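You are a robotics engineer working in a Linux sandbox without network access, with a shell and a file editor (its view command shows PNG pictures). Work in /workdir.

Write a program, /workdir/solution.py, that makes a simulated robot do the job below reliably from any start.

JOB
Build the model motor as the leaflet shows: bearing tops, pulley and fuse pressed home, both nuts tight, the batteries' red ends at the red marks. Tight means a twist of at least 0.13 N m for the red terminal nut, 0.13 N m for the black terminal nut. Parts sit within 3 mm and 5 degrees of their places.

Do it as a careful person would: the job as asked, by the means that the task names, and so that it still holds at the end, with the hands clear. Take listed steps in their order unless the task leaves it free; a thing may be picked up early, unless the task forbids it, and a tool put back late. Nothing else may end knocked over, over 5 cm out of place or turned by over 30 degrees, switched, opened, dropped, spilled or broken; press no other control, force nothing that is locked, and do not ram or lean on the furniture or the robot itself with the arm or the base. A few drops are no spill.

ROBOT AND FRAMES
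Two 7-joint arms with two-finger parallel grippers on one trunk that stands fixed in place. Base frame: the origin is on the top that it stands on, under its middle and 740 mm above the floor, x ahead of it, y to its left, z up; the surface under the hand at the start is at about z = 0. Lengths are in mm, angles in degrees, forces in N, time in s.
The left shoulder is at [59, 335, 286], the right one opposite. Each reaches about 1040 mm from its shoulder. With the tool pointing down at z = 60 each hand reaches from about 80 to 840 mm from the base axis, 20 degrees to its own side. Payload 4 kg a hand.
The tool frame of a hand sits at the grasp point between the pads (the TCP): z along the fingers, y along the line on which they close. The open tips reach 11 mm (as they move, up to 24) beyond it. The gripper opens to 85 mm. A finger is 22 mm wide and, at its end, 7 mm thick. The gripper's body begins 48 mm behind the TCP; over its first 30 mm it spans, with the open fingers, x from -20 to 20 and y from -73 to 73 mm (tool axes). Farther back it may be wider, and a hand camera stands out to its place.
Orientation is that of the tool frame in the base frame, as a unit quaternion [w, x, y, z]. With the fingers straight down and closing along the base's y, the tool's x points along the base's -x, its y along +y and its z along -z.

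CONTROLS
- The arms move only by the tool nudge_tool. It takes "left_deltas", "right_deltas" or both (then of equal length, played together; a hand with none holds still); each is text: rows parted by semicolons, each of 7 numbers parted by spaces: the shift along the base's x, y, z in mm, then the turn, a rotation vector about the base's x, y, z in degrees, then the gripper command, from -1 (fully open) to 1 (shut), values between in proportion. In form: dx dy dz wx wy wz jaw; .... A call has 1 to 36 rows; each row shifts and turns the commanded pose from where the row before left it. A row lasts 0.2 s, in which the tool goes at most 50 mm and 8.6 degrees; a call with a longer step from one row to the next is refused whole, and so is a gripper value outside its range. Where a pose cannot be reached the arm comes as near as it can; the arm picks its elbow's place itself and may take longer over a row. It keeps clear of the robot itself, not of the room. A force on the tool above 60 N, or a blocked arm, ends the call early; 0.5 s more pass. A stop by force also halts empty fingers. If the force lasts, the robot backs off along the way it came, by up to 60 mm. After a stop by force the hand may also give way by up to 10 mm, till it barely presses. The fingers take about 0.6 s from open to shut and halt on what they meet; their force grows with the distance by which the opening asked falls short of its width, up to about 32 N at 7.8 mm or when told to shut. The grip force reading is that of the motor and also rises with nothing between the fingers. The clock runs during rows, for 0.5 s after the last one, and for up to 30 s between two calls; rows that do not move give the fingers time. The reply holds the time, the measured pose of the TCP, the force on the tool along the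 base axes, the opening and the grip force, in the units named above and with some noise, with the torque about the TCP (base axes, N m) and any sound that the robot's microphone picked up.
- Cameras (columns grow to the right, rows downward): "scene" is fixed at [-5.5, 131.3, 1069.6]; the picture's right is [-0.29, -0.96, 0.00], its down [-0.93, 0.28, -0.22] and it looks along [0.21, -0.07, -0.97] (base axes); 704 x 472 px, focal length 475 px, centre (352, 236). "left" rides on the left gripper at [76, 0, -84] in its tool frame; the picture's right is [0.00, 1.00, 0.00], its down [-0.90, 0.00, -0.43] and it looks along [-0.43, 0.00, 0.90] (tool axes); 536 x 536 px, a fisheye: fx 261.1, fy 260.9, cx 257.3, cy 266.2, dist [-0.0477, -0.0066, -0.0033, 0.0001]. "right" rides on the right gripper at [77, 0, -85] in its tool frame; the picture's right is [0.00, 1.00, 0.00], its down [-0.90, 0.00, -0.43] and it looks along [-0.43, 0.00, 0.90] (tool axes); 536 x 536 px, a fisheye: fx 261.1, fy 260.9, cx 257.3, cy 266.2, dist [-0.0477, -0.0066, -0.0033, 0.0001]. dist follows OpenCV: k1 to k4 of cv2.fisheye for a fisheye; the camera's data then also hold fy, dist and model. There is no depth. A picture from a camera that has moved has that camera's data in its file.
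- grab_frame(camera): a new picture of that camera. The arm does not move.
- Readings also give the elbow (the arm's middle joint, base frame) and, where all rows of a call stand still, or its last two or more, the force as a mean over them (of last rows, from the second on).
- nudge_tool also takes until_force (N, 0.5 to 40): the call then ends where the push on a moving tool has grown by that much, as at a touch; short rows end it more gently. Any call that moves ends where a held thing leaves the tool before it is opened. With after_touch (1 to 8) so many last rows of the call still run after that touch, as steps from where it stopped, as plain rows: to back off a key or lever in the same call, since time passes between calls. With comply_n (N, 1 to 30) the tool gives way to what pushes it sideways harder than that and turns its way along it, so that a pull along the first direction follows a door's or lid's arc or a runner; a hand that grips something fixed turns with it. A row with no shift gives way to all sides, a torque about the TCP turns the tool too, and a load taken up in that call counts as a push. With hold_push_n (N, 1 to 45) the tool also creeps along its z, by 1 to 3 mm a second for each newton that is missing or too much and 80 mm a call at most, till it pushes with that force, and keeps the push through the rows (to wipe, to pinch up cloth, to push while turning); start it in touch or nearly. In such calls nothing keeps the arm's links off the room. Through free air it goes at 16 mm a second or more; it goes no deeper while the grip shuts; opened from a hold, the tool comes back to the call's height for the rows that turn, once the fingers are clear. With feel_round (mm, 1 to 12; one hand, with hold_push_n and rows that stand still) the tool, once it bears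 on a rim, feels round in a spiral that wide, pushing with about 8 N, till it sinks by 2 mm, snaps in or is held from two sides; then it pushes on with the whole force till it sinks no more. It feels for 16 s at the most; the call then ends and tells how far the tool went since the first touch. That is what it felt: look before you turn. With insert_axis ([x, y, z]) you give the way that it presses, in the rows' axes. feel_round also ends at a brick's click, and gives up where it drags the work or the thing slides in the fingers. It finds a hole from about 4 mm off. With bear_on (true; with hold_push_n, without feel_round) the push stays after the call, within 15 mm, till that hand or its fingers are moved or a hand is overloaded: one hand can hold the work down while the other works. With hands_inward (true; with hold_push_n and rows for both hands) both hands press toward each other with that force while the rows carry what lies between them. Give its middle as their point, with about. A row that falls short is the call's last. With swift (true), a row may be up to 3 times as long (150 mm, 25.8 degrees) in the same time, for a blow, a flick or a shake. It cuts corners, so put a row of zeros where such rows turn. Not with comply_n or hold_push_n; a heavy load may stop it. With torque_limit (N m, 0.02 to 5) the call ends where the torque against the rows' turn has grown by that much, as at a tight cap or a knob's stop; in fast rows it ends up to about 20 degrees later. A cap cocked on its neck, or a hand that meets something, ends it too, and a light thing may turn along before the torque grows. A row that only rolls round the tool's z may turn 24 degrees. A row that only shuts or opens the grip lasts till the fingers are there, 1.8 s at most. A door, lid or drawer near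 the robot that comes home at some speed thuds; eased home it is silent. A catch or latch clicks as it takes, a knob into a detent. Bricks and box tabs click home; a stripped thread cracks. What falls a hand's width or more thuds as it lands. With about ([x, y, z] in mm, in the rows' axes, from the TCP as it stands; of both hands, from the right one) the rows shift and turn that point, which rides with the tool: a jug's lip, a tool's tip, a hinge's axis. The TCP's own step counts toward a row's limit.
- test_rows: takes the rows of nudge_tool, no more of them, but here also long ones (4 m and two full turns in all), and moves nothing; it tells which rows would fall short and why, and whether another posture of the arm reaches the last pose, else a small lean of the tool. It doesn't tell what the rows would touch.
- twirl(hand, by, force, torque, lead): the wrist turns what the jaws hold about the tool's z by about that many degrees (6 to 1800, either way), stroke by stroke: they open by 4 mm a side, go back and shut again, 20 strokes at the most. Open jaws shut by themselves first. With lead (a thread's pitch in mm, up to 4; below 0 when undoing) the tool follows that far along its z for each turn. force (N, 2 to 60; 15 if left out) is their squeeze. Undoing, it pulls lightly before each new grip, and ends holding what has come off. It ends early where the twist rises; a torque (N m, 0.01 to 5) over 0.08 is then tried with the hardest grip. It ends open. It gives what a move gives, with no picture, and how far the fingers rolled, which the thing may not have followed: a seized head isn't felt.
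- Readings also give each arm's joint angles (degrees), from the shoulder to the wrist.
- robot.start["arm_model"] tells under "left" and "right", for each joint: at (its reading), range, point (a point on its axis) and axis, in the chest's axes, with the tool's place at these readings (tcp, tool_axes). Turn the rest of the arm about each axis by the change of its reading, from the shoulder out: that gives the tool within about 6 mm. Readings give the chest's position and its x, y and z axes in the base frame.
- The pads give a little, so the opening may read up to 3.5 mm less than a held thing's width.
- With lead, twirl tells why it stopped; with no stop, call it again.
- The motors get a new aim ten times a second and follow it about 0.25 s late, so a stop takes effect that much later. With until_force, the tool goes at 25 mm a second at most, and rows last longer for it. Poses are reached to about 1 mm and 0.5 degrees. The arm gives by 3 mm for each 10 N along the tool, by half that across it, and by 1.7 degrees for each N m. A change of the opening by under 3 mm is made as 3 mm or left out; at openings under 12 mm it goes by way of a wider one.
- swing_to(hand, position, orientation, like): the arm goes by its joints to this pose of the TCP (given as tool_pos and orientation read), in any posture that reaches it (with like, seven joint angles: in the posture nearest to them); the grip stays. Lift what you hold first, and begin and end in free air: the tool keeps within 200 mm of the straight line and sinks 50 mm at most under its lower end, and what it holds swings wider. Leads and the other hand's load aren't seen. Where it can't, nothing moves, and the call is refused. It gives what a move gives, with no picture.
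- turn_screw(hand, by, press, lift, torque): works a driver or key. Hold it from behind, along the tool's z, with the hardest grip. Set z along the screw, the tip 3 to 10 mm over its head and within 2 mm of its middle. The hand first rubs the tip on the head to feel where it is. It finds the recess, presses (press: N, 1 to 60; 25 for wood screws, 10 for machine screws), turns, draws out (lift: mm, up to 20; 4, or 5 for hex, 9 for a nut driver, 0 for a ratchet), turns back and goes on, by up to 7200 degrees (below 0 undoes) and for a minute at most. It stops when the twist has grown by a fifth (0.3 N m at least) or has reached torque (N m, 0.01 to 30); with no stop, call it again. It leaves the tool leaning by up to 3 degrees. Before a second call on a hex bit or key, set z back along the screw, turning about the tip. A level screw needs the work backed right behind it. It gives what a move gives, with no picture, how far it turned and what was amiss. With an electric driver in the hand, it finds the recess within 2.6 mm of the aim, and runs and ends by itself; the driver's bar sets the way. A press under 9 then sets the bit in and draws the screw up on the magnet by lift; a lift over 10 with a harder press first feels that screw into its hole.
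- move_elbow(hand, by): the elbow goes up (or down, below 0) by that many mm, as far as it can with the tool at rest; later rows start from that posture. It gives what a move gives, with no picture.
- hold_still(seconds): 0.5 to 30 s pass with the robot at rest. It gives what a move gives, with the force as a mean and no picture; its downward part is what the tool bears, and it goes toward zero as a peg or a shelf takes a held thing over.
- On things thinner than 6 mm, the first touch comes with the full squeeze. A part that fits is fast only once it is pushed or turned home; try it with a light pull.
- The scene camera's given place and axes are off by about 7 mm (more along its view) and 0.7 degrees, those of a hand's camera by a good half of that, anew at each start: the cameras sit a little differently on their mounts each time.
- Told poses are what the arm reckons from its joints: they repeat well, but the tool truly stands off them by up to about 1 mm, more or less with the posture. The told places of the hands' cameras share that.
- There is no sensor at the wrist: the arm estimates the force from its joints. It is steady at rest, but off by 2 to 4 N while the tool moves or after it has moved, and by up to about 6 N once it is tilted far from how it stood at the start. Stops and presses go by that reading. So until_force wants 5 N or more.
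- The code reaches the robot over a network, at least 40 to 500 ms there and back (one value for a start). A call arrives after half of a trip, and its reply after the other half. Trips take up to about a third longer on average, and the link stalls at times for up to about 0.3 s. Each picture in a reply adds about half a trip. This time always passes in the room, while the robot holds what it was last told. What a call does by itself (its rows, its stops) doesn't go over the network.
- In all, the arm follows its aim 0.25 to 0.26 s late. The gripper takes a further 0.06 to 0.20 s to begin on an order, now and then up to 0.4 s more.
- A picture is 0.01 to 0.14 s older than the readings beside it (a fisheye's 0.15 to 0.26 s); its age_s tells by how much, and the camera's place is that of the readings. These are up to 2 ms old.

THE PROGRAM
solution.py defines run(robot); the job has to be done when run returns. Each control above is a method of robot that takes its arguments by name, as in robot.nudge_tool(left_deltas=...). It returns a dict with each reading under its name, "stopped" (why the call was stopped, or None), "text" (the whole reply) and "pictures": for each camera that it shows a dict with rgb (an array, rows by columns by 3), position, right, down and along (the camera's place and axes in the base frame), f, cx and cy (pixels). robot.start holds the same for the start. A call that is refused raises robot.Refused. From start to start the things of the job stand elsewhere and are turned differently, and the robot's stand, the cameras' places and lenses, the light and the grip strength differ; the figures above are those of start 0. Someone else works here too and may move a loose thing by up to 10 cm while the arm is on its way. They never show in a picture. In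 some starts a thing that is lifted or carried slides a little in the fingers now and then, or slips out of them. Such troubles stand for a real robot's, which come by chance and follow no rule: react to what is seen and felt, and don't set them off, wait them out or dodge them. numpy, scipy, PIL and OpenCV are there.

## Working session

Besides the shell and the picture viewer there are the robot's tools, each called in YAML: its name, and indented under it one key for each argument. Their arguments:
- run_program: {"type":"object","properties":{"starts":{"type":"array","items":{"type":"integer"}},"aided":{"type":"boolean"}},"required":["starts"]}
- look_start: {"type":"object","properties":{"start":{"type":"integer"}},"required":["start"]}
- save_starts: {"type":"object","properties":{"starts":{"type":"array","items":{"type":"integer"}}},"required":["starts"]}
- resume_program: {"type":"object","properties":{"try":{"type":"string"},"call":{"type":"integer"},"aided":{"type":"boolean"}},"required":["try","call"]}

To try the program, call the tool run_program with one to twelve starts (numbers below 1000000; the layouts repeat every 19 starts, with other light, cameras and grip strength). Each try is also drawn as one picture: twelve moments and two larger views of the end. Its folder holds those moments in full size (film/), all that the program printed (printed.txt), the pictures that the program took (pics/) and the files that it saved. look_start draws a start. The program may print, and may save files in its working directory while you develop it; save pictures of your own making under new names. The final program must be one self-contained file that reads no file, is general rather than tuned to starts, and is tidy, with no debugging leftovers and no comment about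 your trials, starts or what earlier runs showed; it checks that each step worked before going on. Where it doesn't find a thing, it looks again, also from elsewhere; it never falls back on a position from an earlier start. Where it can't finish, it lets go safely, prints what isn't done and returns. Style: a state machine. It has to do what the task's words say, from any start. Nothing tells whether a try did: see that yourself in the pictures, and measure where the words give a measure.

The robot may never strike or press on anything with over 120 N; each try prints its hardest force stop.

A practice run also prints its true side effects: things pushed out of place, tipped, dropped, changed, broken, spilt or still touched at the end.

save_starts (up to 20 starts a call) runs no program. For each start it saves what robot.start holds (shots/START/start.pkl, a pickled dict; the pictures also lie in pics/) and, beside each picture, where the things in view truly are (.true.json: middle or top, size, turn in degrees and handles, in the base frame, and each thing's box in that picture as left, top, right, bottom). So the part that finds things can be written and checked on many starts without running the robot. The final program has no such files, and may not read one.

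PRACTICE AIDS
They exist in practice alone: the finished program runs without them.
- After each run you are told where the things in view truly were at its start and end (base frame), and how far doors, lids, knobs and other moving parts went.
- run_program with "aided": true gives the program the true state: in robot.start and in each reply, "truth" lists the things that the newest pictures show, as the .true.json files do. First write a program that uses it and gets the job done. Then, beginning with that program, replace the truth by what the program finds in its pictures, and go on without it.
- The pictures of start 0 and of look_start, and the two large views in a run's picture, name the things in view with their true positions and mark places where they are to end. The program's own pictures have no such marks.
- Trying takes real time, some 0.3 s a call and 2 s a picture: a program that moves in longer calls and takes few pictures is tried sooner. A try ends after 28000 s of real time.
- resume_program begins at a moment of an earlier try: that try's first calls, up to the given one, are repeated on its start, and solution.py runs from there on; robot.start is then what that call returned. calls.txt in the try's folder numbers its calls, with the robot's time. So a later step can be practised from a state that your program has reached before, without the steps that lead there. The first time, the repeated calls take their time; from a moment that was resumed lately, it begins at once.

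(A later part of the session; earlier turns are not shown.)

```bash
cd /workdir && cat src/a_geom.py src/b_kin.py src/e_kit.py
```

```text
import itertools
from collections import Counter, namedtuple
from contextlib import suppress
from functools import cached_property, lru_cache

import cv2
import numpy as np
from scipy.optimize import least_squares
from scipy.spatial.distance import cdist
from scipy.spatial.transform import Rotation

# ---------------------------------------------------------------------------
# Geometry: poses are 4 x 4 matrices, lengths are in mm and angles in degrees
# ---------------------------------------------------------------------------

EX, EY, EZ = np.eye(3)


def unit(v):
    v = np.asarray(v, float)
    return v / np.maximum(np.linalg.norm(v, axis=-1, keepdims=True), 1e-12)


def turn(axis, angle):
    return Rotation.from_rotvec(unit(axis) * np.radians(angle)).as_matrix()


def pose(position=(0, 0, 0), rotation=None):
    out = np.eye(4)
    out[:3, 3] = position
    if rotation is not None:
        out[:3, :3] = rotation
    return out


def inverse(frame):
    rotation = frame[:3, :3].T
    return pose(-rotation @ frame[:3, 3], rotation)


def apply(frame, points):
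    return np.asarray(points, float) @ frame[:3, :3].T + frame[:3, 3]


def shifted(frame, by):
    return pose(frame[:3, 3] + by, frame[:3, :3])


def backed(tool, distance):
    return shifted(tool, -distance * tool[:3, 2])


def twist(vector):
    """The pose given by a shift (mm) and a rotation vector (radians)."""
    return pose(vector[:3], Rotation.from_rotvec(vector[3:]).as_matrix())


def rotvec(rotation):
    return Rotation.from_matrix(rotation).as_rotvec(degrees=True)


def gap(a, b):
    """Distance and angle between two poses."""
    return (float(np.linalg.norm(a[:3, 3] - b[:3, 3])),
            float(np.linalg.norm(rotvec(a[:3, :3] @ b[:3, :3].T))))


def axes(y, z):
    """The rotation whose z axis is z and whose y axis is nearest to y."""
    z = unit(z)
    x = unit(np.cross(y, z))
    return np.column_stack([x, np.cross(z, x), z])


def downward(yaw, lean=0.0):
    """Tool orientation: fingers down, turned by yaw, leaning away from the camera side."""
    return turn(EZ, yaw) @ turn(EY, -lean) @ np.diag([-1.0, 1.0, -1.0])


def heading(vector):
    return float(np.degrees(np.arctan2(vector[1], vector[0])))


def wrap(angle):
    return (angle + 180.0) % 360.0 - 180.0


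def between(a, b, share):
    """The pose part of the way along the straight move from a to b."""
    rotation = Rotation.from_rotvec(share * rotvec(b[:3, :3] @ a[:3, :3].T), degrees=True)
    return pose(a[:3, 3] + share * (b[:3, 3] - a[:3, 3]), rotation.as_matrix() @ a[:3, :3])


def slope(a, b=EZ):
    """The angle between two unit vectors."""
    return np.degrees(np.arccos(np.clip(np.dot(a, b), -1, 1)))


def corners(low, high):
    return np.array(list(itertools.product(*zip(low, high))), float)


# ---------------------------------------------------------------------------
# Arm kinematics
# ---------------------------------------------------------------------------

def spin(axis, angles):
    """Rotation matrices about one axis, for an array of angles in radians."""
    k = np.cross(np.eye(3), axis)
    return (np.eye(3) + np.sin(angles)[:, None, None] * k
            + (1 - np.cos(angles))[:, None, None] * (k @ k))


class Kinematics:
    """Forward and inverse kinematics of one arm, built from the robot's own arm model."""

    def __init__(self, model, chest):
        self.at = np.array(model["at"], float)
        self.limits = np.array(model["range"], float)
        self.points = apply(chest, model["point"])
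        self.axes = unit(model["axis"]) @ chest[:3, :3].T
        tool = Rotation.from_matrix(np.array(model["tool_axes"]).T).as_matrix()
        self.tool = chest @ pose(model["tcp"], tool)
        tool, points, directions = (a[0] for a in self.forward(np.zeros((1, 7))))
        self.signs = np.sign(directions[:, 1] + directions[:, 2])
        self.shoulder = np.array([*points[0, :2], points[1, 2]])
        self.upper = points[3, 2] - points[1, 2]
        self.fore = points[5, 2] - points[3, 2]
        self.hand = tool[2, 3] - points[5, 2]
        self.flange = tool[:3, :3]

    def forward(self, joints):
        """Tool poses, joint places and joint axes for rows of joint angles."""
        angles = np.radians(np.atleast_2d(joints) - self.at)
        frame = np.tile(np.eye(4), (len(angles), 1, 1))
        step = frame.copy()
        points, directions = [], []
        for i, (point, axis) in enumerate(zip(self.points, self.axes)):
            points.append(frame[:, :3, :3] @ point + frame[:, :3, 3])
            directions.append(frame[:, :3, :3] @ axis)
            step[:, :3, :3] = spin(axis, angles[:, i])
            step[:, :3, 3] = point - step[:, :3, :3] @ point
            frame = frame @ step
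        return frame @ self.tool, np.stack(points, 1), np.stack(directions, 1)

    def postures(self, tools, swivels):
        """Joint angles for tool poses, the elbow swung out of the vertical plane by swivels.

        A pose that is out of reach gives NaN."""
        tools = np.asarray(tools).reshape(-1, 4, 4)
        swivels = np.radians(np.broadcast_to(swivels, len(tools)))[:, None]
        reach = tools[:, :3, 3] - self.hand * tools[:, :3, 2] - self.shoulder
        length = np.linalg.norm(reach, axis=1, keepdims=True)
        line = reach / length
        along = (self.upper ** 2 - self.fore ** 2 + length ** 2) / (2 * length)
        height = np.sqrt(np.maximum(self.upper ** 2 - along ** 2, 1.0))
        side = unit(np.cross(line, EZ))
        up = np.cross(side, line)
        elbow = along * line + height * (np.cos(swivels) * up + np.sin(swivels) * side)
        ahead = np.where((elbow[:, :2] * line[:, :2]).sum(1) < 0, -1.0, 1.0)
        q1 = np.arctan2(ahead * elbow[:, 1], ahead * elbow[:, 0])
        q2 = np.arctan2(ahead * np.hypot(elbow[:, 0], elbow[:, 1]), elbow[:, 2])
        frame = spin(EZ, q1) @ spin(EY, q2)
        fore = np.einsum("nji,nj->ni", frame, reach - elbow)
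        q3 = np.arctan2(fore[:, 1], fore[:, 0])
        q4 = np.arctan2(np.hypot(fore[:, 0], fore[:, 1]), fore[:, 2])
        frame = frame @ spin(EZ, q3) @ spin(EY, q4)
        wrist = frame.transpose(0, 2, 1) @ tools[:, :3, :3] @ self.flange.T
        flip = np.where(wrist[:, 0, 2] < -0.5 * np.abs(wrist[:, 1, 2]), -1.0, 1.0)
        q5 = np.arctan2(flip * wrist[:, 1, 2], flip * wrist[:, 0, 2])
        q6 = flip * np.arccos(np.clip(wrist[:, 2, 2], -1, 1))
        q7 = np.arctan2(flip * wrist[:, 2, 1], -flip * wrist[:, 2, 0])
        joints = np.degrees(np.stack([q1, q2, q3, q4, q5, q6, q7], 1)) * self.signs
        joints, error = self.follow(joints, tools)
        joints[error > 0.5] = np.nan
        return joints

    def follow(self, joints, tools, rounds=3):
        """Move joints by the least amount that puts the tool at the given poses."""
        joints = np.array(joints, float).reshape(-1, 7)
        tools = np.asarray(tools).reshape(-1, 4, 4)
        for i in range(rounds + 1):
            now, points, directions = self.forward(joints)
            rotation = Rotation.from_matrix(tools[:, :3, :3] @ now[:, :3, :3].transpose(0, 2, 1))
            error = np.hstack([tools[:, :3, 3] - now[:, :3, 3], 300 * rotation.as_rotvec()])
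            if i == rounds:
                break
            lever = now[:, None, :3, 3] - points
            jacobian = np.concatenate([np.cross(directions, lever), 300 * directions], 2)
            normal = jacobian.transpose(0, 2, 1) @ jacobian + 25 * np.eye(6)
            step = (jacobian @ np.linalg.solve(normal, error[..., None]))[..., 0]
            joints += np.clip(np.degrees(step), -20, 20)
        return joints, np.linalg.norm(error, axis=1)

    def slack(self, joints):
        """How far each joint is from the nearer end of its range."""
        return np.minimum(joints - self.limits[:, 0], self.limits[:, 1] - joints)


# ---------------------------------------------------------------------------
# The kit: its parts, how they may lie and be held, and the steps of the leaflet
# ---------------------------------------------------------------------------

TABLE, TRAY, PLATE = 0.0, 5.0, 14.0
FLOOR = (TABLE + TRAY) / 2
AXIS_Y, AXIS_Z = 26.0, 57.7
BOTH = (-1, 1)

UPRIGHT = np.eye(3)
ON_FACE, ON_EDGE, ON_HEAD = turn(EY, 90), turn(EX, 90), turn(EX, 180)
HALF_TURNS = [UPRIGHT, turn(EZ, 180)]
FLIPS = HALF_TURNS + [turn(EX, 180), turn(EY, 180)]


class Kind:
    """A kind of part.

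    grips: (closing axis, x, y, z bounds) of the places where the pads may close on it;
    rests: the ways in which it may lie; alike: turns about its middle that leave it the same;
    round_axis: the axis about which any turn leaves it the same; stands: the rests in which it
    may be set down to be taken from above."""

    def __init__(self, name, colour, solids, grips, rests, alike=(UPRIGHT,), round_axis=None, spacing=1.2,
                 stands=(UPRIGHT,)):
        self.name, self.colour, self.shape = name, colour, Shape(solids, spacing)
        self.grips, self.rests, self.round_axis, self.stands = grips, rests, round_axis, list(stands)
        self.waist = min(min(self.shape.high - self.shape.low) / 2, 16)
        middle = pose(self.shape.middle)
        self.alike = [middle @ pose(rotation=r) @ inverse(middle) for r in alike]

    @cached_property
    def lies(self):
        """For each rest, frames turned all ways about the vertical, the coloured faces over the origin."""
        step = min(np.degrees(3 * self.shape.spacing / self.shape.radius), 10)
        anchor = self.shape.skin[0][self.shape.skin[2] == self.colour].mean(0)
        lies = []
        for rest in self.rests:
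            first = self.resting(rest, (0, 0, 0))
            first = shifted(first, -apply(first, anchor) * (1, 1, 0))
            same = [gap(self.nearest(pose(rotation=turn(EZ, a)) @ first, first), first)[1] < 1 for a in (90, 180)]
            span = 1 if same[0] else 180 if same[1] else 360
            lies.append([pose(rotation=turn(EZ, yaw)) @ first for yaw in ticks(0, span, step)])
        return lies

    def spins(self, frame):
        """The frame turned about the part's round axis, if it has one; a lying part keeps y near level."""
        if self.round_axis is None:
            return [frame]
        axis, angles = frame[:3, :3] @ self.round_axis, range(0, 360, 15)
        if abs(axis[2]) < 0.9:
            frame = self.spun(frame, np.cross(EZ, axis))
            angles = [a + b for a in (0, 180) for b in (0, 4, -4, 8, -8, 15, -15, 24, -24)]
        return [frame @ pose(rotation=turn(self.round_axis, angle)) for angle in angles]

    def variants(self, frame):
        """All frames that describe the part standing at this frame."""
        return [spin for a in self.alike for spin in self.spins(frame @ a)]

    def spun(self, frame, y):
        """The frame turned about the round axis till its y axis is nearest to y."""
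        local = y @ frame[:3, :3]
        angle = np.degrees(np.arctan2(np.cross(EY, local) @ self.round_axis, local[1]))
        return frame @ pose(rotation=turn(self.round_axis, angle))

    def nearest(self, frame, goal):
        """Of all frames that describe the part standing at frame, the one most like goal."""
        frames = [frame @ a for a in self.alike]
        if self.round_axis is not None:
            frames = [self.spun(f, goal[:3, 1]) for f in frames]
        return min(frames, key=lambda f: gap(f, goal)[1])

    def steadied(self, frame, most=12):
        """The frame with its lean taken out, or None if the part leans by more than most."""
        lean = frame[2, :3]
        if self.round_axis is not None and abs(lean @ self.round_axis) < 0.7:
            upward = unit(lean - self.round_axis * (lean @ self.round_axis))
        else:
            upward = np.round(0.7 * lean)
        if not upward.any() or slope(lean, upward) > most:
            return None
        middle = pose(self.shape.middle)
        return frame @ middle @ twist(np.r_[0, 0, 0, np.cross(upward, lean)]) @ inverse(middle)

    def foot(self, frame):
        """The height of the part's lowest point."""
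        return float((self.shape.cloud @ frame[2, :3]).min() + frame[2, 3])

    def resting(self, rotation, position):
        """The frame of the part with its middle over a position and its lowest point on it."""
        drop = self.foot(pose(rotation=rotation))
        return pose(np.array(position, float) - [*(rotation @ self.shape.middle)[:2], drop], rotation)


def yoke_side(s):
    return ([Box((-19.8, 19.8), (35.5 * s, 38.2 * s), (0, 45), "steel"),
             Box((-17.8, 17.8), (22.5 * s, 33.5 * s), (3.2, 28.5), "dark")]
            + walls((0, 28 * s), (35.6, 11), 1.7, (3.2, 37.8), "dark"))


def magnet(name, colour):
    bounds = (-17, 17), (-5, 5), (0, 30)
    return Kind(name, colour, [Box(*bounds, colour)], [(1, *bounds), (0, *bounds)],
                [UPRIGHT, ON_EDGE, ON_FACE], FLIPS)


def nut(name, colour):
    return Kind(name, colour,
                [Cylinder(2, (0, 3.2), 6, colour), Cylinder(2, (3.2, 14.4), 9.3, colour),
                 disc((0, 0, 14.4), 2.6, EZ, "hole"), disc((0, 0, 0), 2.6, -EZ, "hole")],
                [(1, (0, 0), (-9.3, 9.3), (3.2, 14.4))],
                [UPRIGHT, ON_FACE, turn(EY, 45), turn(EY, 135), ON_HEAD], round_axis=EZ, spacing=1.0,
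                stands=[UPRIGHT, ON_FACE])


BASE = Kind(
    "base", "cream",
    [Box((-107.5, 107.5), (-74.5, 74.5), (0, PLATE), "cream", 8)]
    + walls((-24, AXIS_Y), (41, 78), 2.4, (PLATE, 18), "cream")
    + [wall for s in BOTH for wall in walls((62 * s, AXIS_Y), (10.8, 24.8), 2.7, (PLATE, 23), "cream")]
    + [wall for y in (62, -10) for wall in walls((32, y), (17, 17), 2.4, (PLATE, 18), "cream")]
    + [Cylinder(2, (PLATE, 67), 2.3, "metal", (32, y, 0)) for y in (62, -10)]
    + [wall for x in (-68, -6) for wall in walls((x, -52), (52.4, 28), 2.4, (PLATE, 22.6), "dark")]
    + [Box((x - 26.2, x + 26.2), (-66, -38), (PLATE, PLATE + 0.3), "dark") for x in (-68, -6)]
    + walls((56, -52), (15.6, 4.2), 2.5, (PLATE, 21.7), "dark")
    + [disc((52, 62, PLATE), 4.8, EZ, "red"), disc((52, -10, PLATE), 4.8, EZ, "dark")],
    [], [UPRIGHT], spacing=2.5)
YOKE = Kind("yoke", "steel", [Box((-19.8, 19.8), (-35.5, 35.5), (0, 3.2), "steel")] + yoke_side(1) + yoke_side(-1),
            [(1, (-20, 20), (-38.3, 38.3), (0, 45)), (1, (-19, 19), (20.8, 38.3), (3, 38)),
             (0, (-19.8, 19.8), (21, 38), (3, 38))],
            [UPRIGHT, ON_FACE, ON_EDGE, ON_HEAD], HALF_TURNS, spacing=1.8, stands=[UPRIGHT, ON_FACE])
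RED_MAGNET, BLUE_MAGNET = magnet("red magnet", "red"), magnet("blue magnet", "blue")
POST = Kind("bearing post", "blue",
            [Box((-5, 5), (-12, 12), (0, 9.2), "blue"), Box((-7, 7), (-16, 16), (9.2, 40.3), "blue")]
            + [Box((-7, 7), (3.2 * s, 16 * s), (40.3, 47), "blue") for s in BOTH]
            + [Cylinder(2, (47, 52.8), 2.1, "blue", (0, 10 * s, 0)) for s in BOTH],
            [(axis, (-7, 7), (-16, 16), (9.2, 47)) for axis in (0, 1)],
            [UPRIGHT, ON_FACE, ON_EDGE], HALF_TURNS)
ARMATURE = Kind("armature", "copper",
                [Cylinder(0, (-47, 110), 2.8, "metal"), Cylinder(0, (-18, 18), 18.9, "core"),
                 Cylinder(0, (-22, 22), 13.5, "copper"), Cylinder(0, (22, 46.2), 3.9, "sleeve"),
                 Cylinder(0, (46.2, 66.2), 7.9, "copper"), Cylinder(0, (-28, -25), 6, "white"),
                 Cylinder(0, (73.5, 76.5), 6, "white"), Cylinder(0, (94.5, 96.5), 5, "metal")],
                [(1, (46.2, 66.2), (-7.9, 7.9), (0, 0))],
                [UPRIGHT, turn(EY, 8)], round_axis=EX, spacing=1.5)
TOP = Kind("bearing top", "white",
           [Box((-6.5, 6.5), (-16.3, 16.3), (0, 12), "white", 4.7)]
           + [disc((0, 10 * s, 6 + 6 * t), 2.25, t * EZ, "hole") for s in BOTH for t in BOTH],
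           [(1, (-2, 2), (-16.3, 16.3), (0, 12)), (0, (-6.5, 6.5), (-11, 11), (0, 12))],
           [UPRIGHT, ON_FACE], FLIPS, spacing=1.0)
PULLEY = Kind("pulley", "orange",
              [Cylinder(2, (0, 3.5), 16, "orange"), Cylinder(2, (3.5, 9.7), 13, "orange"),
               Cylinder(2, (9.7, 13.2), 16, "orange"), disc((0, 0, 13.2), 3.4, EZ, "hole"),
               disc((0, 0, 0), 3.4, -EZ, "hole")],
              [(1, (0, 0), (-16, 16), (0, 13.2))], [UPRIGHT, ON_FACE], [UPRIGHT, ON_HEAD], EZ,
              stands=[ON_FACE])
HOLDER = Kind("brush holder", "brown",
              walls((0, 0), (5.8, 5.8), 5.1, (0, 48), "brown")
              + [Box((-4, 4), (8, 19.8), (39.5, 47.3), "brass"), Box((-3, 3), (19.8, 27), (40.5, 46.6), "dark")],
              [(0, (-8, 8), (-8, 8), (0, 48)), (1, (-8, 8), (-8, 8), (0, 38))],
              [UPRIGHT, ON_FACE, ON_FACE.T, ON_EDGE, turn(EX, -65), ON_HEAD], stands=[UPRIGHT, ON_FACE])
RED_NUT, BLACK_NUT = nut("red nut", "red"), nut("black nut", "dark")
FUSE = Kind("fuse", "yellow",
            [Box((-9.4, 9.4), (-3, 3), (0, 12.2), "yellow"), Box((-7.3, 7.3), (-1.5, 1.5), (-6.6, 0), "metal")],
            [(axis, (-9.4, 9.4), (-3, 3), (0, 12.2)) for axis in (0, 1)]
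            + [(2, (-7.3, 7.3), (-2, 2), (-6.6, 12.2))],
            [ON_EDGE, UPRIGHT, ON_HEAD, ON_FACE], HALF_TURNS, spacing=0.8, stands=[ON_EDGE])
BATTERY = Kind("battery", "green",
               [Cylinder(0, (-23.4, 11.3), 12.9, "green"), Cylinder(0, (11.3, 23.4), 12.9, "red"),
                Cylinder(0, (23.4, 25.8), 2.5, "metal")],
               [(1, (-23, 23), (-13, 13), (0, 0))], [UPRIGHT, ON_FACE.T], round_axis=EX, spacing=1.5)

# From the commutator's rear end to the outer face of a pulley that is home.
HUB_SPAN = 63.9

# The two stands that hold the armature in its tray, in the frame of the armature lying on them.
STANDS = Shape([Box((x - 4, x + 4), (-15, 15), (-24, 5), "dark") for x in (-36, 86)])

# seat: the part's frame on the base; depth: how far it slides in, along way; host: the step whose
# part takes it; finish: what is still to be done once it is there; drop: how far short of its
# seat it is let go.
Step = namedtuple("Step", "name kind seat depth host finish way drop", defaults=(None, None, -EZ, 0.0))

STEPS = [
    Step("yoke", YOKE, pose((-24, AXIS_Y, PLATE)), 4.0),
    Step("red magnet", RED_MAGNET, pose((-24, AXIS_Y + 28, 42.7)), 9.3, "yoke"),
    Step("blue magnet", BLUE_MAGNET, pose((-24, AXIS_Y - 28, 42.7)), 9.3, "yoke"),
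    Step("rear post", POST, pose((-62, AXIS_Y, 14.3)), 9.0),
    Step("front post", POST, pose((62, AXIS_Y, 14.3)), 9.0),
    Step("armature", ARMATURE, pose((-24.2, AXIS_Y, AXIS_Z)), 6.5),
    Step("rear bearing top", TOP, pose((-62, AXIS_Y, 61.5)), 6.0, "rear post", "press"),
    Step("front bearing top", TOP, pose((62, AXIS_Y, 61.5)), 6.0, "front post", "press"),
    Step("pulley", PULLEY, pose((72.5, AXIS_Y, AXIS_Z), ON_FACE), 13.0, "armature", "pinch", -EX, 1.5),
    Step("red side brush holder", HOLDER, pose((32, 62, PLATE), turn(EZ, 180)), 53.0),
    Step("black side brush holder", HOLDER, pose((32, -10, PLATE)), 53.0),
    Step("red nut", RED_NUT, pose((32, 62, 62)), 5.0, None, "tighten"),
    Step("black nut", BLACK_NUT, pose((32, -10, 62)), 5.0, None, "tighten"),
    Step("fuse", FUSE, pose((56, -52, 21.7)), 6.6, None, "press"),
    Step("rear battery", BATTERY, pose((-68.6, -52, 27.2)), 8.4, drop=2.0),
    Step("front battery", BATTERY, pose((-6.6, -52, 27.2)), 8.4, drop=2.0),
]
STEP = {step.name: step for step in STEPS}
```

```bash
cd /workdir && cat src/g_arm.py src/h_room.py
```

```text
# ---------------------------------------------------------------------------
# The hands and arms
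# ---------------------------------------------------------------------------

class Trouble(Exception):
    """A move or a check has failed; the state machine decides what to do about it."""


class Refusal(Trouble):
    """The robot would not make a move, and nothing has moved."""


class Overreach(Trouble):
    """The arm could not follow a move to its end."""


FULL_OPENING = 85.0
PAD_LENGTH, PAD_HALF_WIDTH = 37.5, 11.0
TOUCH, PRESS = 6.0, 28.0
TIGHT, PITCH = 0.19, 1.0
NOTHING = np.zeros((0, 3))

# Spheres (x, y, z, radius) that hold a hand and its wrist, in the tool frame.
HAND_SPHERES = np.array(
    [(0, s * y, z, r) for s in BOTH for y, z, r in ((18, 8, 22), (38, -30, 28), (48, -70, 28))]
    + [(0, 0, -80, 42), (-44, 0, -105, 28), (82, 0, -100, 32), (58, 20, -160, 36), (58, -20, -160, 36)]
    + [(0, 0, z, 48) for z in (-130, -175, -220, -265, -310)], float)


def fingertip(width):
    """How far the fingertips reach beyond the TCP at a given opening."""
    return np.sqrt(55 ** 2 - ((width - 13) / 2) ** 2) - 30.9


@lru_cache(None)
def hand_boxes(width):
    """Low and high corners of the boxes that hold the half of a hand on the tool's +y side."""
    tip, y = fingertip(width), width / 2
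    return np.array([
        [(-11, y, tip - PAD_LENGTH), (11, y + 7.5, tip)],
        [(-11, y, tip - 40), (11, y + 13, tip - 7)],
        [(-14, y, tip - 55), (14, y + 20, tip - 38)],
        [(-14.5, y, tip - 60), (14.5, y + 32, tip - 44)],
        [(-20, y, -50), (20, y / 2 + 51, tip - 56)],
        [(-21, 0, -97), (21, 75, -48)],
        [(-42, 0, -190), (42, 44, -94)],
        [(-61, 0, -130), (-30, 23, -78)],
        [(40, 0, -132), (108, 25, -73)],
        [(35, 0, -192), (92, 48, -122)]])


@lru_cache(None)
def hand_shape(width):
    """The part of a hand that its own camera sees."""
    return Shape([Box((a[0], b[0]), (s * a[1], s * b[1]), (a[2], b[2]), "hand")
                  for a, b in hand_boxes(width)[:6] for s in BOTH])


@lru_cache(None)
def hand_corners(width):
    half = np.vstack([corners(*box) for box in hand_boxes(width)])
    return np.vstack([half, half * (1, -1, 1)])


def hand_clearance(tool, width, points):
    """The least distance between the hand and any of the points."""
    local = apply(inverse(tool), points)
    local[:, 1] = np.abs(local[:, 1])
    least = np.inf
    for low, high in hand_boxes(width):
        out = np.maximum(low - local, local - high)
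        least = min(least, np.maximum(np.maximum(out[:, 0], out[:, 1]), out[:, 2]).min(initial=np.inf))
    return least


def finger_ends(width, back=0.0):
    """Points across both fingers, a distance back from their tips."""
    return np.array([(x, side * (width / 2 + y), fingertip(width) - back)
                     for x in (-9, 0, 9) for y in (1, 6) for side in BOTH])


def overlap(tool, width, points):
    """How far the pads reach over the faces of a part of that width, given by points on it."""
    x, y, z = apply(inverse(tool), points).T
    return fingertip(width) - z[(np.abs(x) < PAD_HALF_WIDTH) & (np.abs(y) > width / 2 - 1.5)].min(initial=np.inf)


def tool_pose(reply, name):
    w, *vector = reply[name + "_orientation"]
    return pose(reply[name + "_tool_pos"], Rotation.from_quat([*vector, w]).as_matrix())


class Arm:
    """One arm with its hand and camera: its latest readings and its plain moves."""

    def __init__(self, robot, name, sounds):
        start = robot.start
        chest = pose(start["chest position"], Rotation.from_matrix(np.array(start["chest axes"]).T).as_matrix())
        self.robot, self.name, self.lens, self.sounds = robot, name, Lens(), sounds
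        self.kinematics = Kinematics(start["arm_model"][name], chest)
        self.side = np.sign(self.kinematics.shoulder[1])
        self.mount = inverse(tool_pose(start, name)) @ camera_pose(start["pictures"][name])
        self.jaw = -1.0
        self.load, self.calibrated = NOTHING, False
        self.read(start)

    def read(self, reply):
        self.tool = tool_pose(reply, self.name)
        self.joints = np.array(reply[self.name + "_joint angles"], float)
        self.width = float(reply[self.name + "_gripper_width"])
        self.sounds += [sound.strip() for sound in str(reply.get("heard") or "").split(",") if sound]
        trace('read', reply)
        return reply

    def call(self, control, **arguments):
        try:
            return self.read(getattr(self.robot, control)(**arguments))
        except self.robot.Refused as refusal:
            raise Refusal(f"{control} was refused: {refusal}") from None

    def spheres(self, joints):
        """Centres, for each row of joint angles, and radii of spheres that hold the arm and hand."""
        tools, points, _ = self.kinematics.forward(joints)
        hand = HAND_SPHERES[:, :3] @ tools[:, :3, :3].transpose(0, 2, 1) + tools[:, None, :3, 3]
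        links = [points[:, a, None] + np.linspace(0.25, 1, 5)[:, None] * (points[:, b] - points[:, a])[:, None]
                 for a, b in ((5, 3), (3, 1))]
        return np.concatenate([hand, *links], 1), np.r_[HAND_SPHERES[:, 3], np.full(10, 55.0)]

    def lowest(self, tool):
        """Height of the lowest point of the hand and its load."""
        return apply(tool, np.vstack([hand_corners(30), self.load]))[:, 2].min()

    def nudge(self, steps, **options):
        """Play rows of six numbers each, with the grip as it is."""
        rows = "; ".join(" ".join(f"{v:.3f}" for v in (*step, self.jaw)) for step in steps)
        return self.call("nudge_tool", **{self.name + "_deltas": rows}, **options)

    def steps_to(self, goal, pace, start=None):
        start = self.tool if start is None else start
        distance, angle = gap(start, goal)
        count = int(min(max(distance / pace + 0.8, angle / 7 + 1), 34))
        return [np.r_[goal[:3, 3] - start[:3, 3], rotvec(goal[:3, :3] @ start[:3, :3].T)] / count] * count

    def slide(self, goal, pace=24.0):
        """Go straight to a pose through free air."""
        reply = self.nudge(self.steps_to(goal, pace))
        if not reply["stopped"] and 1.5 < gap(self.tool, goal)[0] < 12:
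            reply = self.nudge(self.steps_to(goal, pace))
        self.check_arrival(reply, goal)

    def check_arrival(self, reply, goal):
        distance, angle = gap(self.tool, goal)
        if reply["stopped"]:
            raise Trouble(f"the {self.name} arm was {reply['stopped']}")
        if distance > 6 or angle > 4:
            raise Overreach(f"the {self.name} arm fell {distance:.0f} mm short")

    def probe(self, goal, pace=1.2, force=TOUCH):
        """Go slowly toward a pose; tells whether something was touched on the way."""
        return self.nudge(self.steps_to(goal, pace), until_force=force)["stopped"] is not None

    def swing(self, goal, joints):
        x, y, z, w = Rotation.from_matrix(goal[:3, :3]).as_quat()
        reply = self.call("swing_to", hand=self.name, position=goal[:3, 3].tolist(),
                          orientation=[float(v) for v in (w, x, y, z)], like=joints.tolist())
        self.check_arrival(reply, goal)

    def open_to(self, width):
        jaw = float(np.clip(1 - 2 * width / FULL_OPENING, -1, 1))
        if jaw != self.jaw:
            self.jaw = jaw
            self.nudge([np.zeros(6)])

    def twirl(self, angle):
        """Screw a nut down by an angle; tells how far the fingers rolled and whether it resisted."""
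        reply = self.call("twirl", hand=self.name, by=angle, force=15, torque=TIGHT, lead=PITCH)
        trace('twirl', reply.get("fingers rolled"), reply["stopped"], self.tool[:3, 3], self.width)
        self.jaw = 1 - 2 * self.width / FULL_OPENING
        return abs(reply.get("fingers rolled", 0.0)), "torque asked" in str(reply["stopped"])

    def look(self):
        self.call("hold_still", seconds=0.5)
        picture = self.robot.grab_frame(camera=self.name)["pictures"][self.name]
        self.tool = camera_pose(picture) @ inverse(self.mount)
        return View(picture, self.lens, [(hand_shape(round(self.width)), self.tool, 1.0)])


# ---------------------------------------------------------------------------
# Finding postures and ways that keep clear of the room
# ---------------------------------------------------------------------------

SWIVELS = np.array([0, 20, -20, 40, -40, 65, -65])
TRAVEL_HEIGHT, OWN_SPACE = 115.0, 570.0
LEAFLET_HALF, LEAFLET_LEAN = 210.0, 24.0
MAST = np.array([(-0.2 * z, 0, z, 55 if z < 100 else 27) for z in range(20, 700, 45)], float)
SIGHT = turn(EY, -12) @ EZ


class Room:
    """The large obstacles: the table, the leaflet, the camera mast and the arms themselves."""

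    def __init__(self, arms):
        self.arms = arms
        self.leaflet, self.leaflet_half = pose((445, 0, 0), turn(EY, LEAFLET_LEAN)), 1000.0
        self.sides, self.back = [-OWN_SPACE, OWN_SPACE], 620.0
        pedestals = [(*arm.kinematics.shoulder[:2], z, 50) for arm in arms for z in range(0, 300, 35)]
        self.fixed = np.vstack([MAST, pedestals])
        self.unreached = {arm: np.zeros((0, 7)) for arm in arms}

    def measure(self, views):
        """Find the table's edges and the leaflet's foot in the pictures."""
        grid = Grid((80, -1000), (760, 1000), 4)
        table, weights = grid.mosaic(views, 0, lambda v: v.likeness("table"))
        plain = cv2.morphologyEx(((table > 0.6) & (weights > 1e-3)).astype(np.uint8), cv2.MORPH_OPEN, np.ones((3, 3)))
        ys, xs = grid.places[0, plain.sum(0) > 12, 1], grid.places[plain.sum(1) > 12, 0, 0]
        if len(xs) and len(ys):
            self.sides = [min(ys[0] + 15, -OWN_SPACE), max(ys[-1] - 15, OWN_SPACE)]
            self.back = max(xs[-1] - 15, self.back)
        paper = grid.mosaic(views, 0, lambda v: v.likeness("cream"))[0] - table
        best, kernel = 0.6, Grid((-80, -260), (80, 260), grid.cell)
        for yaw in range(-12, 13):
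            across, along, _ = np.moveaxis(kernel.points(0) @ turn(EZ, yaw), 2, 0)
            sheet = (across > 0) & (across < 20) & (np.abs(along) < LEAFLET_HALF)
            around = (np.abs(across) < 20) & (np.abs(along) < LEAFLET_HALF + 30) & ~sheet
            match = cv2.filter2D(paper, -1, sheet / sheet.sum() - around / around.sum())
            match[(grid.places[..., 0] < 400) | (grid.places[..., 0] > self.back - 60)] = 0
            if match.max() > best:
                best, foot = match.max(), grid.points(0).reshape(-1, 3)[match.argmax()]
                self.leaflet = pose(foot, turn(EZ, yaw) @ turn(EY, LEAFLET_LEAN))
                self.leaflet_half = LEAFLET_HALF + 15

    def leeway(self, points):
        """How far points are from the leaflet and the walls."""
        local = apply(inverse(self.leaflet), points)
        leaflet = np.maximum(-local[..., 0], np.abs(local[..., 1]) - self.leaflet_half)
        walls_apart = np.minimum(points[..., 1] - self.sides[0], self.sides[1] - points[..., 1])
        return np.minimum(np.minimum(leaflet, walls_apart), self.back - points[..., 0])

    def other(self, arm):
        return self.arms[1 - self.arms.index(arm)]

    @lru_cache(None)
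    def parked(self, arm):
        """Tool pose and joint angles of an arm that waits at its side."""
        out = OWN_SPACE - 100 - abs(arm.kinematics.shoulder[1])
        place = arm.kinematics.shoulder * (1, 1, 0) + (np.sqrt(300 ** 2 - out ** 2), out * arm.side, 330)
        tool = pose(place, downward(180))
        return tool, arm.kinematics.postures(tool, 0)[0]

    def clearance(self, arm, joints, other_joints=None):
        """For each row of joint angles, the least distance to the large obstacles."""
        other = self.other(arm)
        centres, radii = arm.spheres(joints)
        theirs, their_radii = other.spheres(self.parked(other)[1] if other_joints is None else other_joints)
        least = np.minimum((self.leeway(centres) - radii).min(1), (centres[:, 13:, 2] - radii[13:] - 40).min(1))
        for mine, balls in ((slice(None, -5), self.fixed), (slice(None), np.column_stack([theirs[0], their_radii]))):
            distances = cdist(centres[:, mine].reshape(-1, 3), balls[:, :3]) - balls[:, 3]
            least = np.minimum(least, (distances.min(1).reshape(len(centres), -1) - radii[mine]).min(1))
        return least

    def strain(self, arm, joints, other_joints=None):
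        """A cost for postures near a joint's limit, a straight wrist or an obstacle, behind the mast,
        or like one to which no way was found; inf if unusable."""
        slack = arm.kinematics.slack(joints).min(1)
        clear = self.clearance(arm, joints, other_joints)
        cost = (2 * np.maximum(1 - slack / 15, 0) + np.maximum(1 - clear / 40, 0) * 2
                + np.maximum(1 - np.abs(joints[:, [1, 5]]).max(1) / 25, 0)
                + np.maximum(1 - np.abs(joints[:, 5]) / 15, 0) * 0.7 + np.maximum(1 - joints[:, 3] / 45, 0) * 4
                + np.maximum(joints[:, 0] - 105, 0) / 10
                + 4 * (cdist(joints, self.unreached[arm], "chebyshev") < 30).sum(1))
        return np.where((slack > 3) & (clear > 6), cost, np.inf)

    def raised(self, arm, tool):
        return shifted(tool, EZ * max(TRAVEL_HEIGHT - arm.lowest(tool), 0))

    def postures(self, arm, tools, other_joints=None):
        """For each tool pose the best joint angles and their cost; the way up from it counts too."""
        highs = np.repeat([self.raised(arm, tool) for tool in tools], len(SWIVELS), 0)
        swivels = np.tile(SWIVELS, len(tools))
        joints = arm.kinematics.postures(np.repeat(tools, len(SWIVELS), 0), swivels)
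        cost = np.full(len(joints), np.inf)
        good = np.flatnonzero(np.isfinite(joints).all(1))
        if len(good):
            cost[good] = self.strain(arm, joints[good], other_joints) + np.abs(swivels[good]) / 90
            good = np.flatnonzero(np.isfinite(cost))
        if len(good):
            high, error = arm.kinematics.follow(joints[good], highs[good], 4)
            cost[good] += np.where(error < 1, 0.3 * self.strain(arm, high, other_joints), np.inf)
        best = cost.reshape(len(tools), -1).argmin(1) + np.arange(len(tools)) * len(SWIVELS)
        return joints[best], cost[best]

    def can_back(self, arm, joints, tool, distance):
        """Whether the arm, in about this posture, reaches a pose and one further back along the fingers."""
        joints, error = arm.kinematics.follow([joints, joints], [tool, backed(tool, distance)], 4)
        return error.max() < 1 and np.isfinite(self.strain(arm, joints)).all()

    def swing_is_clear(self, arm, start, end):
        path = np.linspace(start, end, 25)
        tools = arm.kinematics.forward(path)[0]
        places = tools[:, :3, 3]
        clear = self.clearance(arm, path, self.other(arm).joints)
        return (min(arm.lowest(tool) for tool in tools) > TRAVEL_HEIGHT - 15
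                and clear.min() > min(18, 0.7 * clear[0] - 1, 0.7 * clear[-1] - 1)
                and places[:, 2].min() > places[[0, -1], 2].min() - 40
                and np.linalg.norm(places - np.linspace(places[0], places[-1], 25), axis=1).max() < 180)

    def ways(self, arm, start, end):
        """Chains of postures that lead from start to end, the shorter ones first."""
        yield [end]
        tools = arm.kinematics.forward([start, end])[0]
        middle = arm.kinematics.forward((start + end) / 2)[0][0]
        places = [middle[:3, 3], tools[:, :3, 3].mean(0), *tools[:, :3, 3],
                  arm.kinematics.shoulder + (280, -60 * arm.side, -80)]
        for rise, place, rotation in itertools.product((40, 120, 220), places, (middle, tools[0], tools[1])):
            via, cost = self.postures(arm, [pose(place + EZ * rise, rotation[:3, :3])], self.other(arm).joints)
            if np.isfinite(cost[0]):
                yield [via[0], end]
        chance, folded = np.random.default_rng(0), np.array([0, -1, 0, 1, 0, 0, 0])
        for spread in np.linspace(5, 40, 400):
            vias = np.linspace(start, end, 6)[[1, 4]] + spread * (chance.normal(size=(2, 7)) + folded)
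            if (self.strain(arm, vias, self.other(arm).joints) < 1.5).all():
                yield [*vias, end]

    def swing(self, arm, joints):
        """Swing from where the arm is in free air to a posture in free air."""
        refusals = 0
        for way in self.ways(arm, arm.joints, joints):
            if refusals < 6 and all(self.swing_is_clear(arm, a, b) for a, b in zip([arm.joints] + way, way)):
                try:
                    for via in way:
                        arm.swing(arm.kinematics.forward(via)[0][0], via)
                    return
                except Refusal:
                    refusals += 1
        self.unreached[arm] = np.vstack([self.unreached[arm], joints])
        raise Refusal(f"there is no free way for the {arm.name} arm")

    def rise(self, arm):
        """Lift a hand to the travel height; where its joints give out, the tool is turned more upright."""
        for share in (0, 0.4, 1):
            with suppress(Overreach):
                if arm.lowest(arm.tool) < TRAVEL_HEIGHT - 2:
                    upright = pose(arm.tool[:3, 3], axes(arm.tool[:3, 1], -EZ))
                    arm.slide(self.raised(arm, between(arm.tool, upright, share)))
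                return
        raise Trouble(f"the {arm.name} hand cannot be lifted")

    def is_parked(self, arm):
        return gap(arm.tool, self.parked(arm)[0])[0] < 10

    def park(self, arm):
        if not self.is_parked(arm):
            self.rise(arm)
            self.swing(arm, self.parked(arm)[1])

    def travel(self, arm, tool, joints, alone=True):
        """Up, across and down to a tool pose, with the other arm out of the way."""
        if alone:
            self.park(self.other(arm))
        self.rise(arm)
        self.swing(arm, arm.kinematics.follow(joints, self.raised(arm, tool), 5)[0][0])
        if arm.lowest(tool) < TRAVEL_HEIGHT - 2:
            arm.slide(tool)

    def viewpoints(self, arm, point, distance, rotations):
        """(cost, tool pose, joint angles) for each way to look at a point, the cheapest first."""
        tools = [pose(point - rotation @ (distance * SIGHT + arm.mount[:3, 3]), rotation) for rotation in rotations]
        joints, costs = self.postures(arm, tools)
        found = [(cost + np.abs(q - arm.joints).max() / 150 + slope(-tool[:3, :3] @ SIGHT) / 20, tool, q)
                 for cost, tool, q in zip(costs, tools, joints) if np.isfinite(cost)]
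        return sorted(found, key=lambda entry: entry[0])
```

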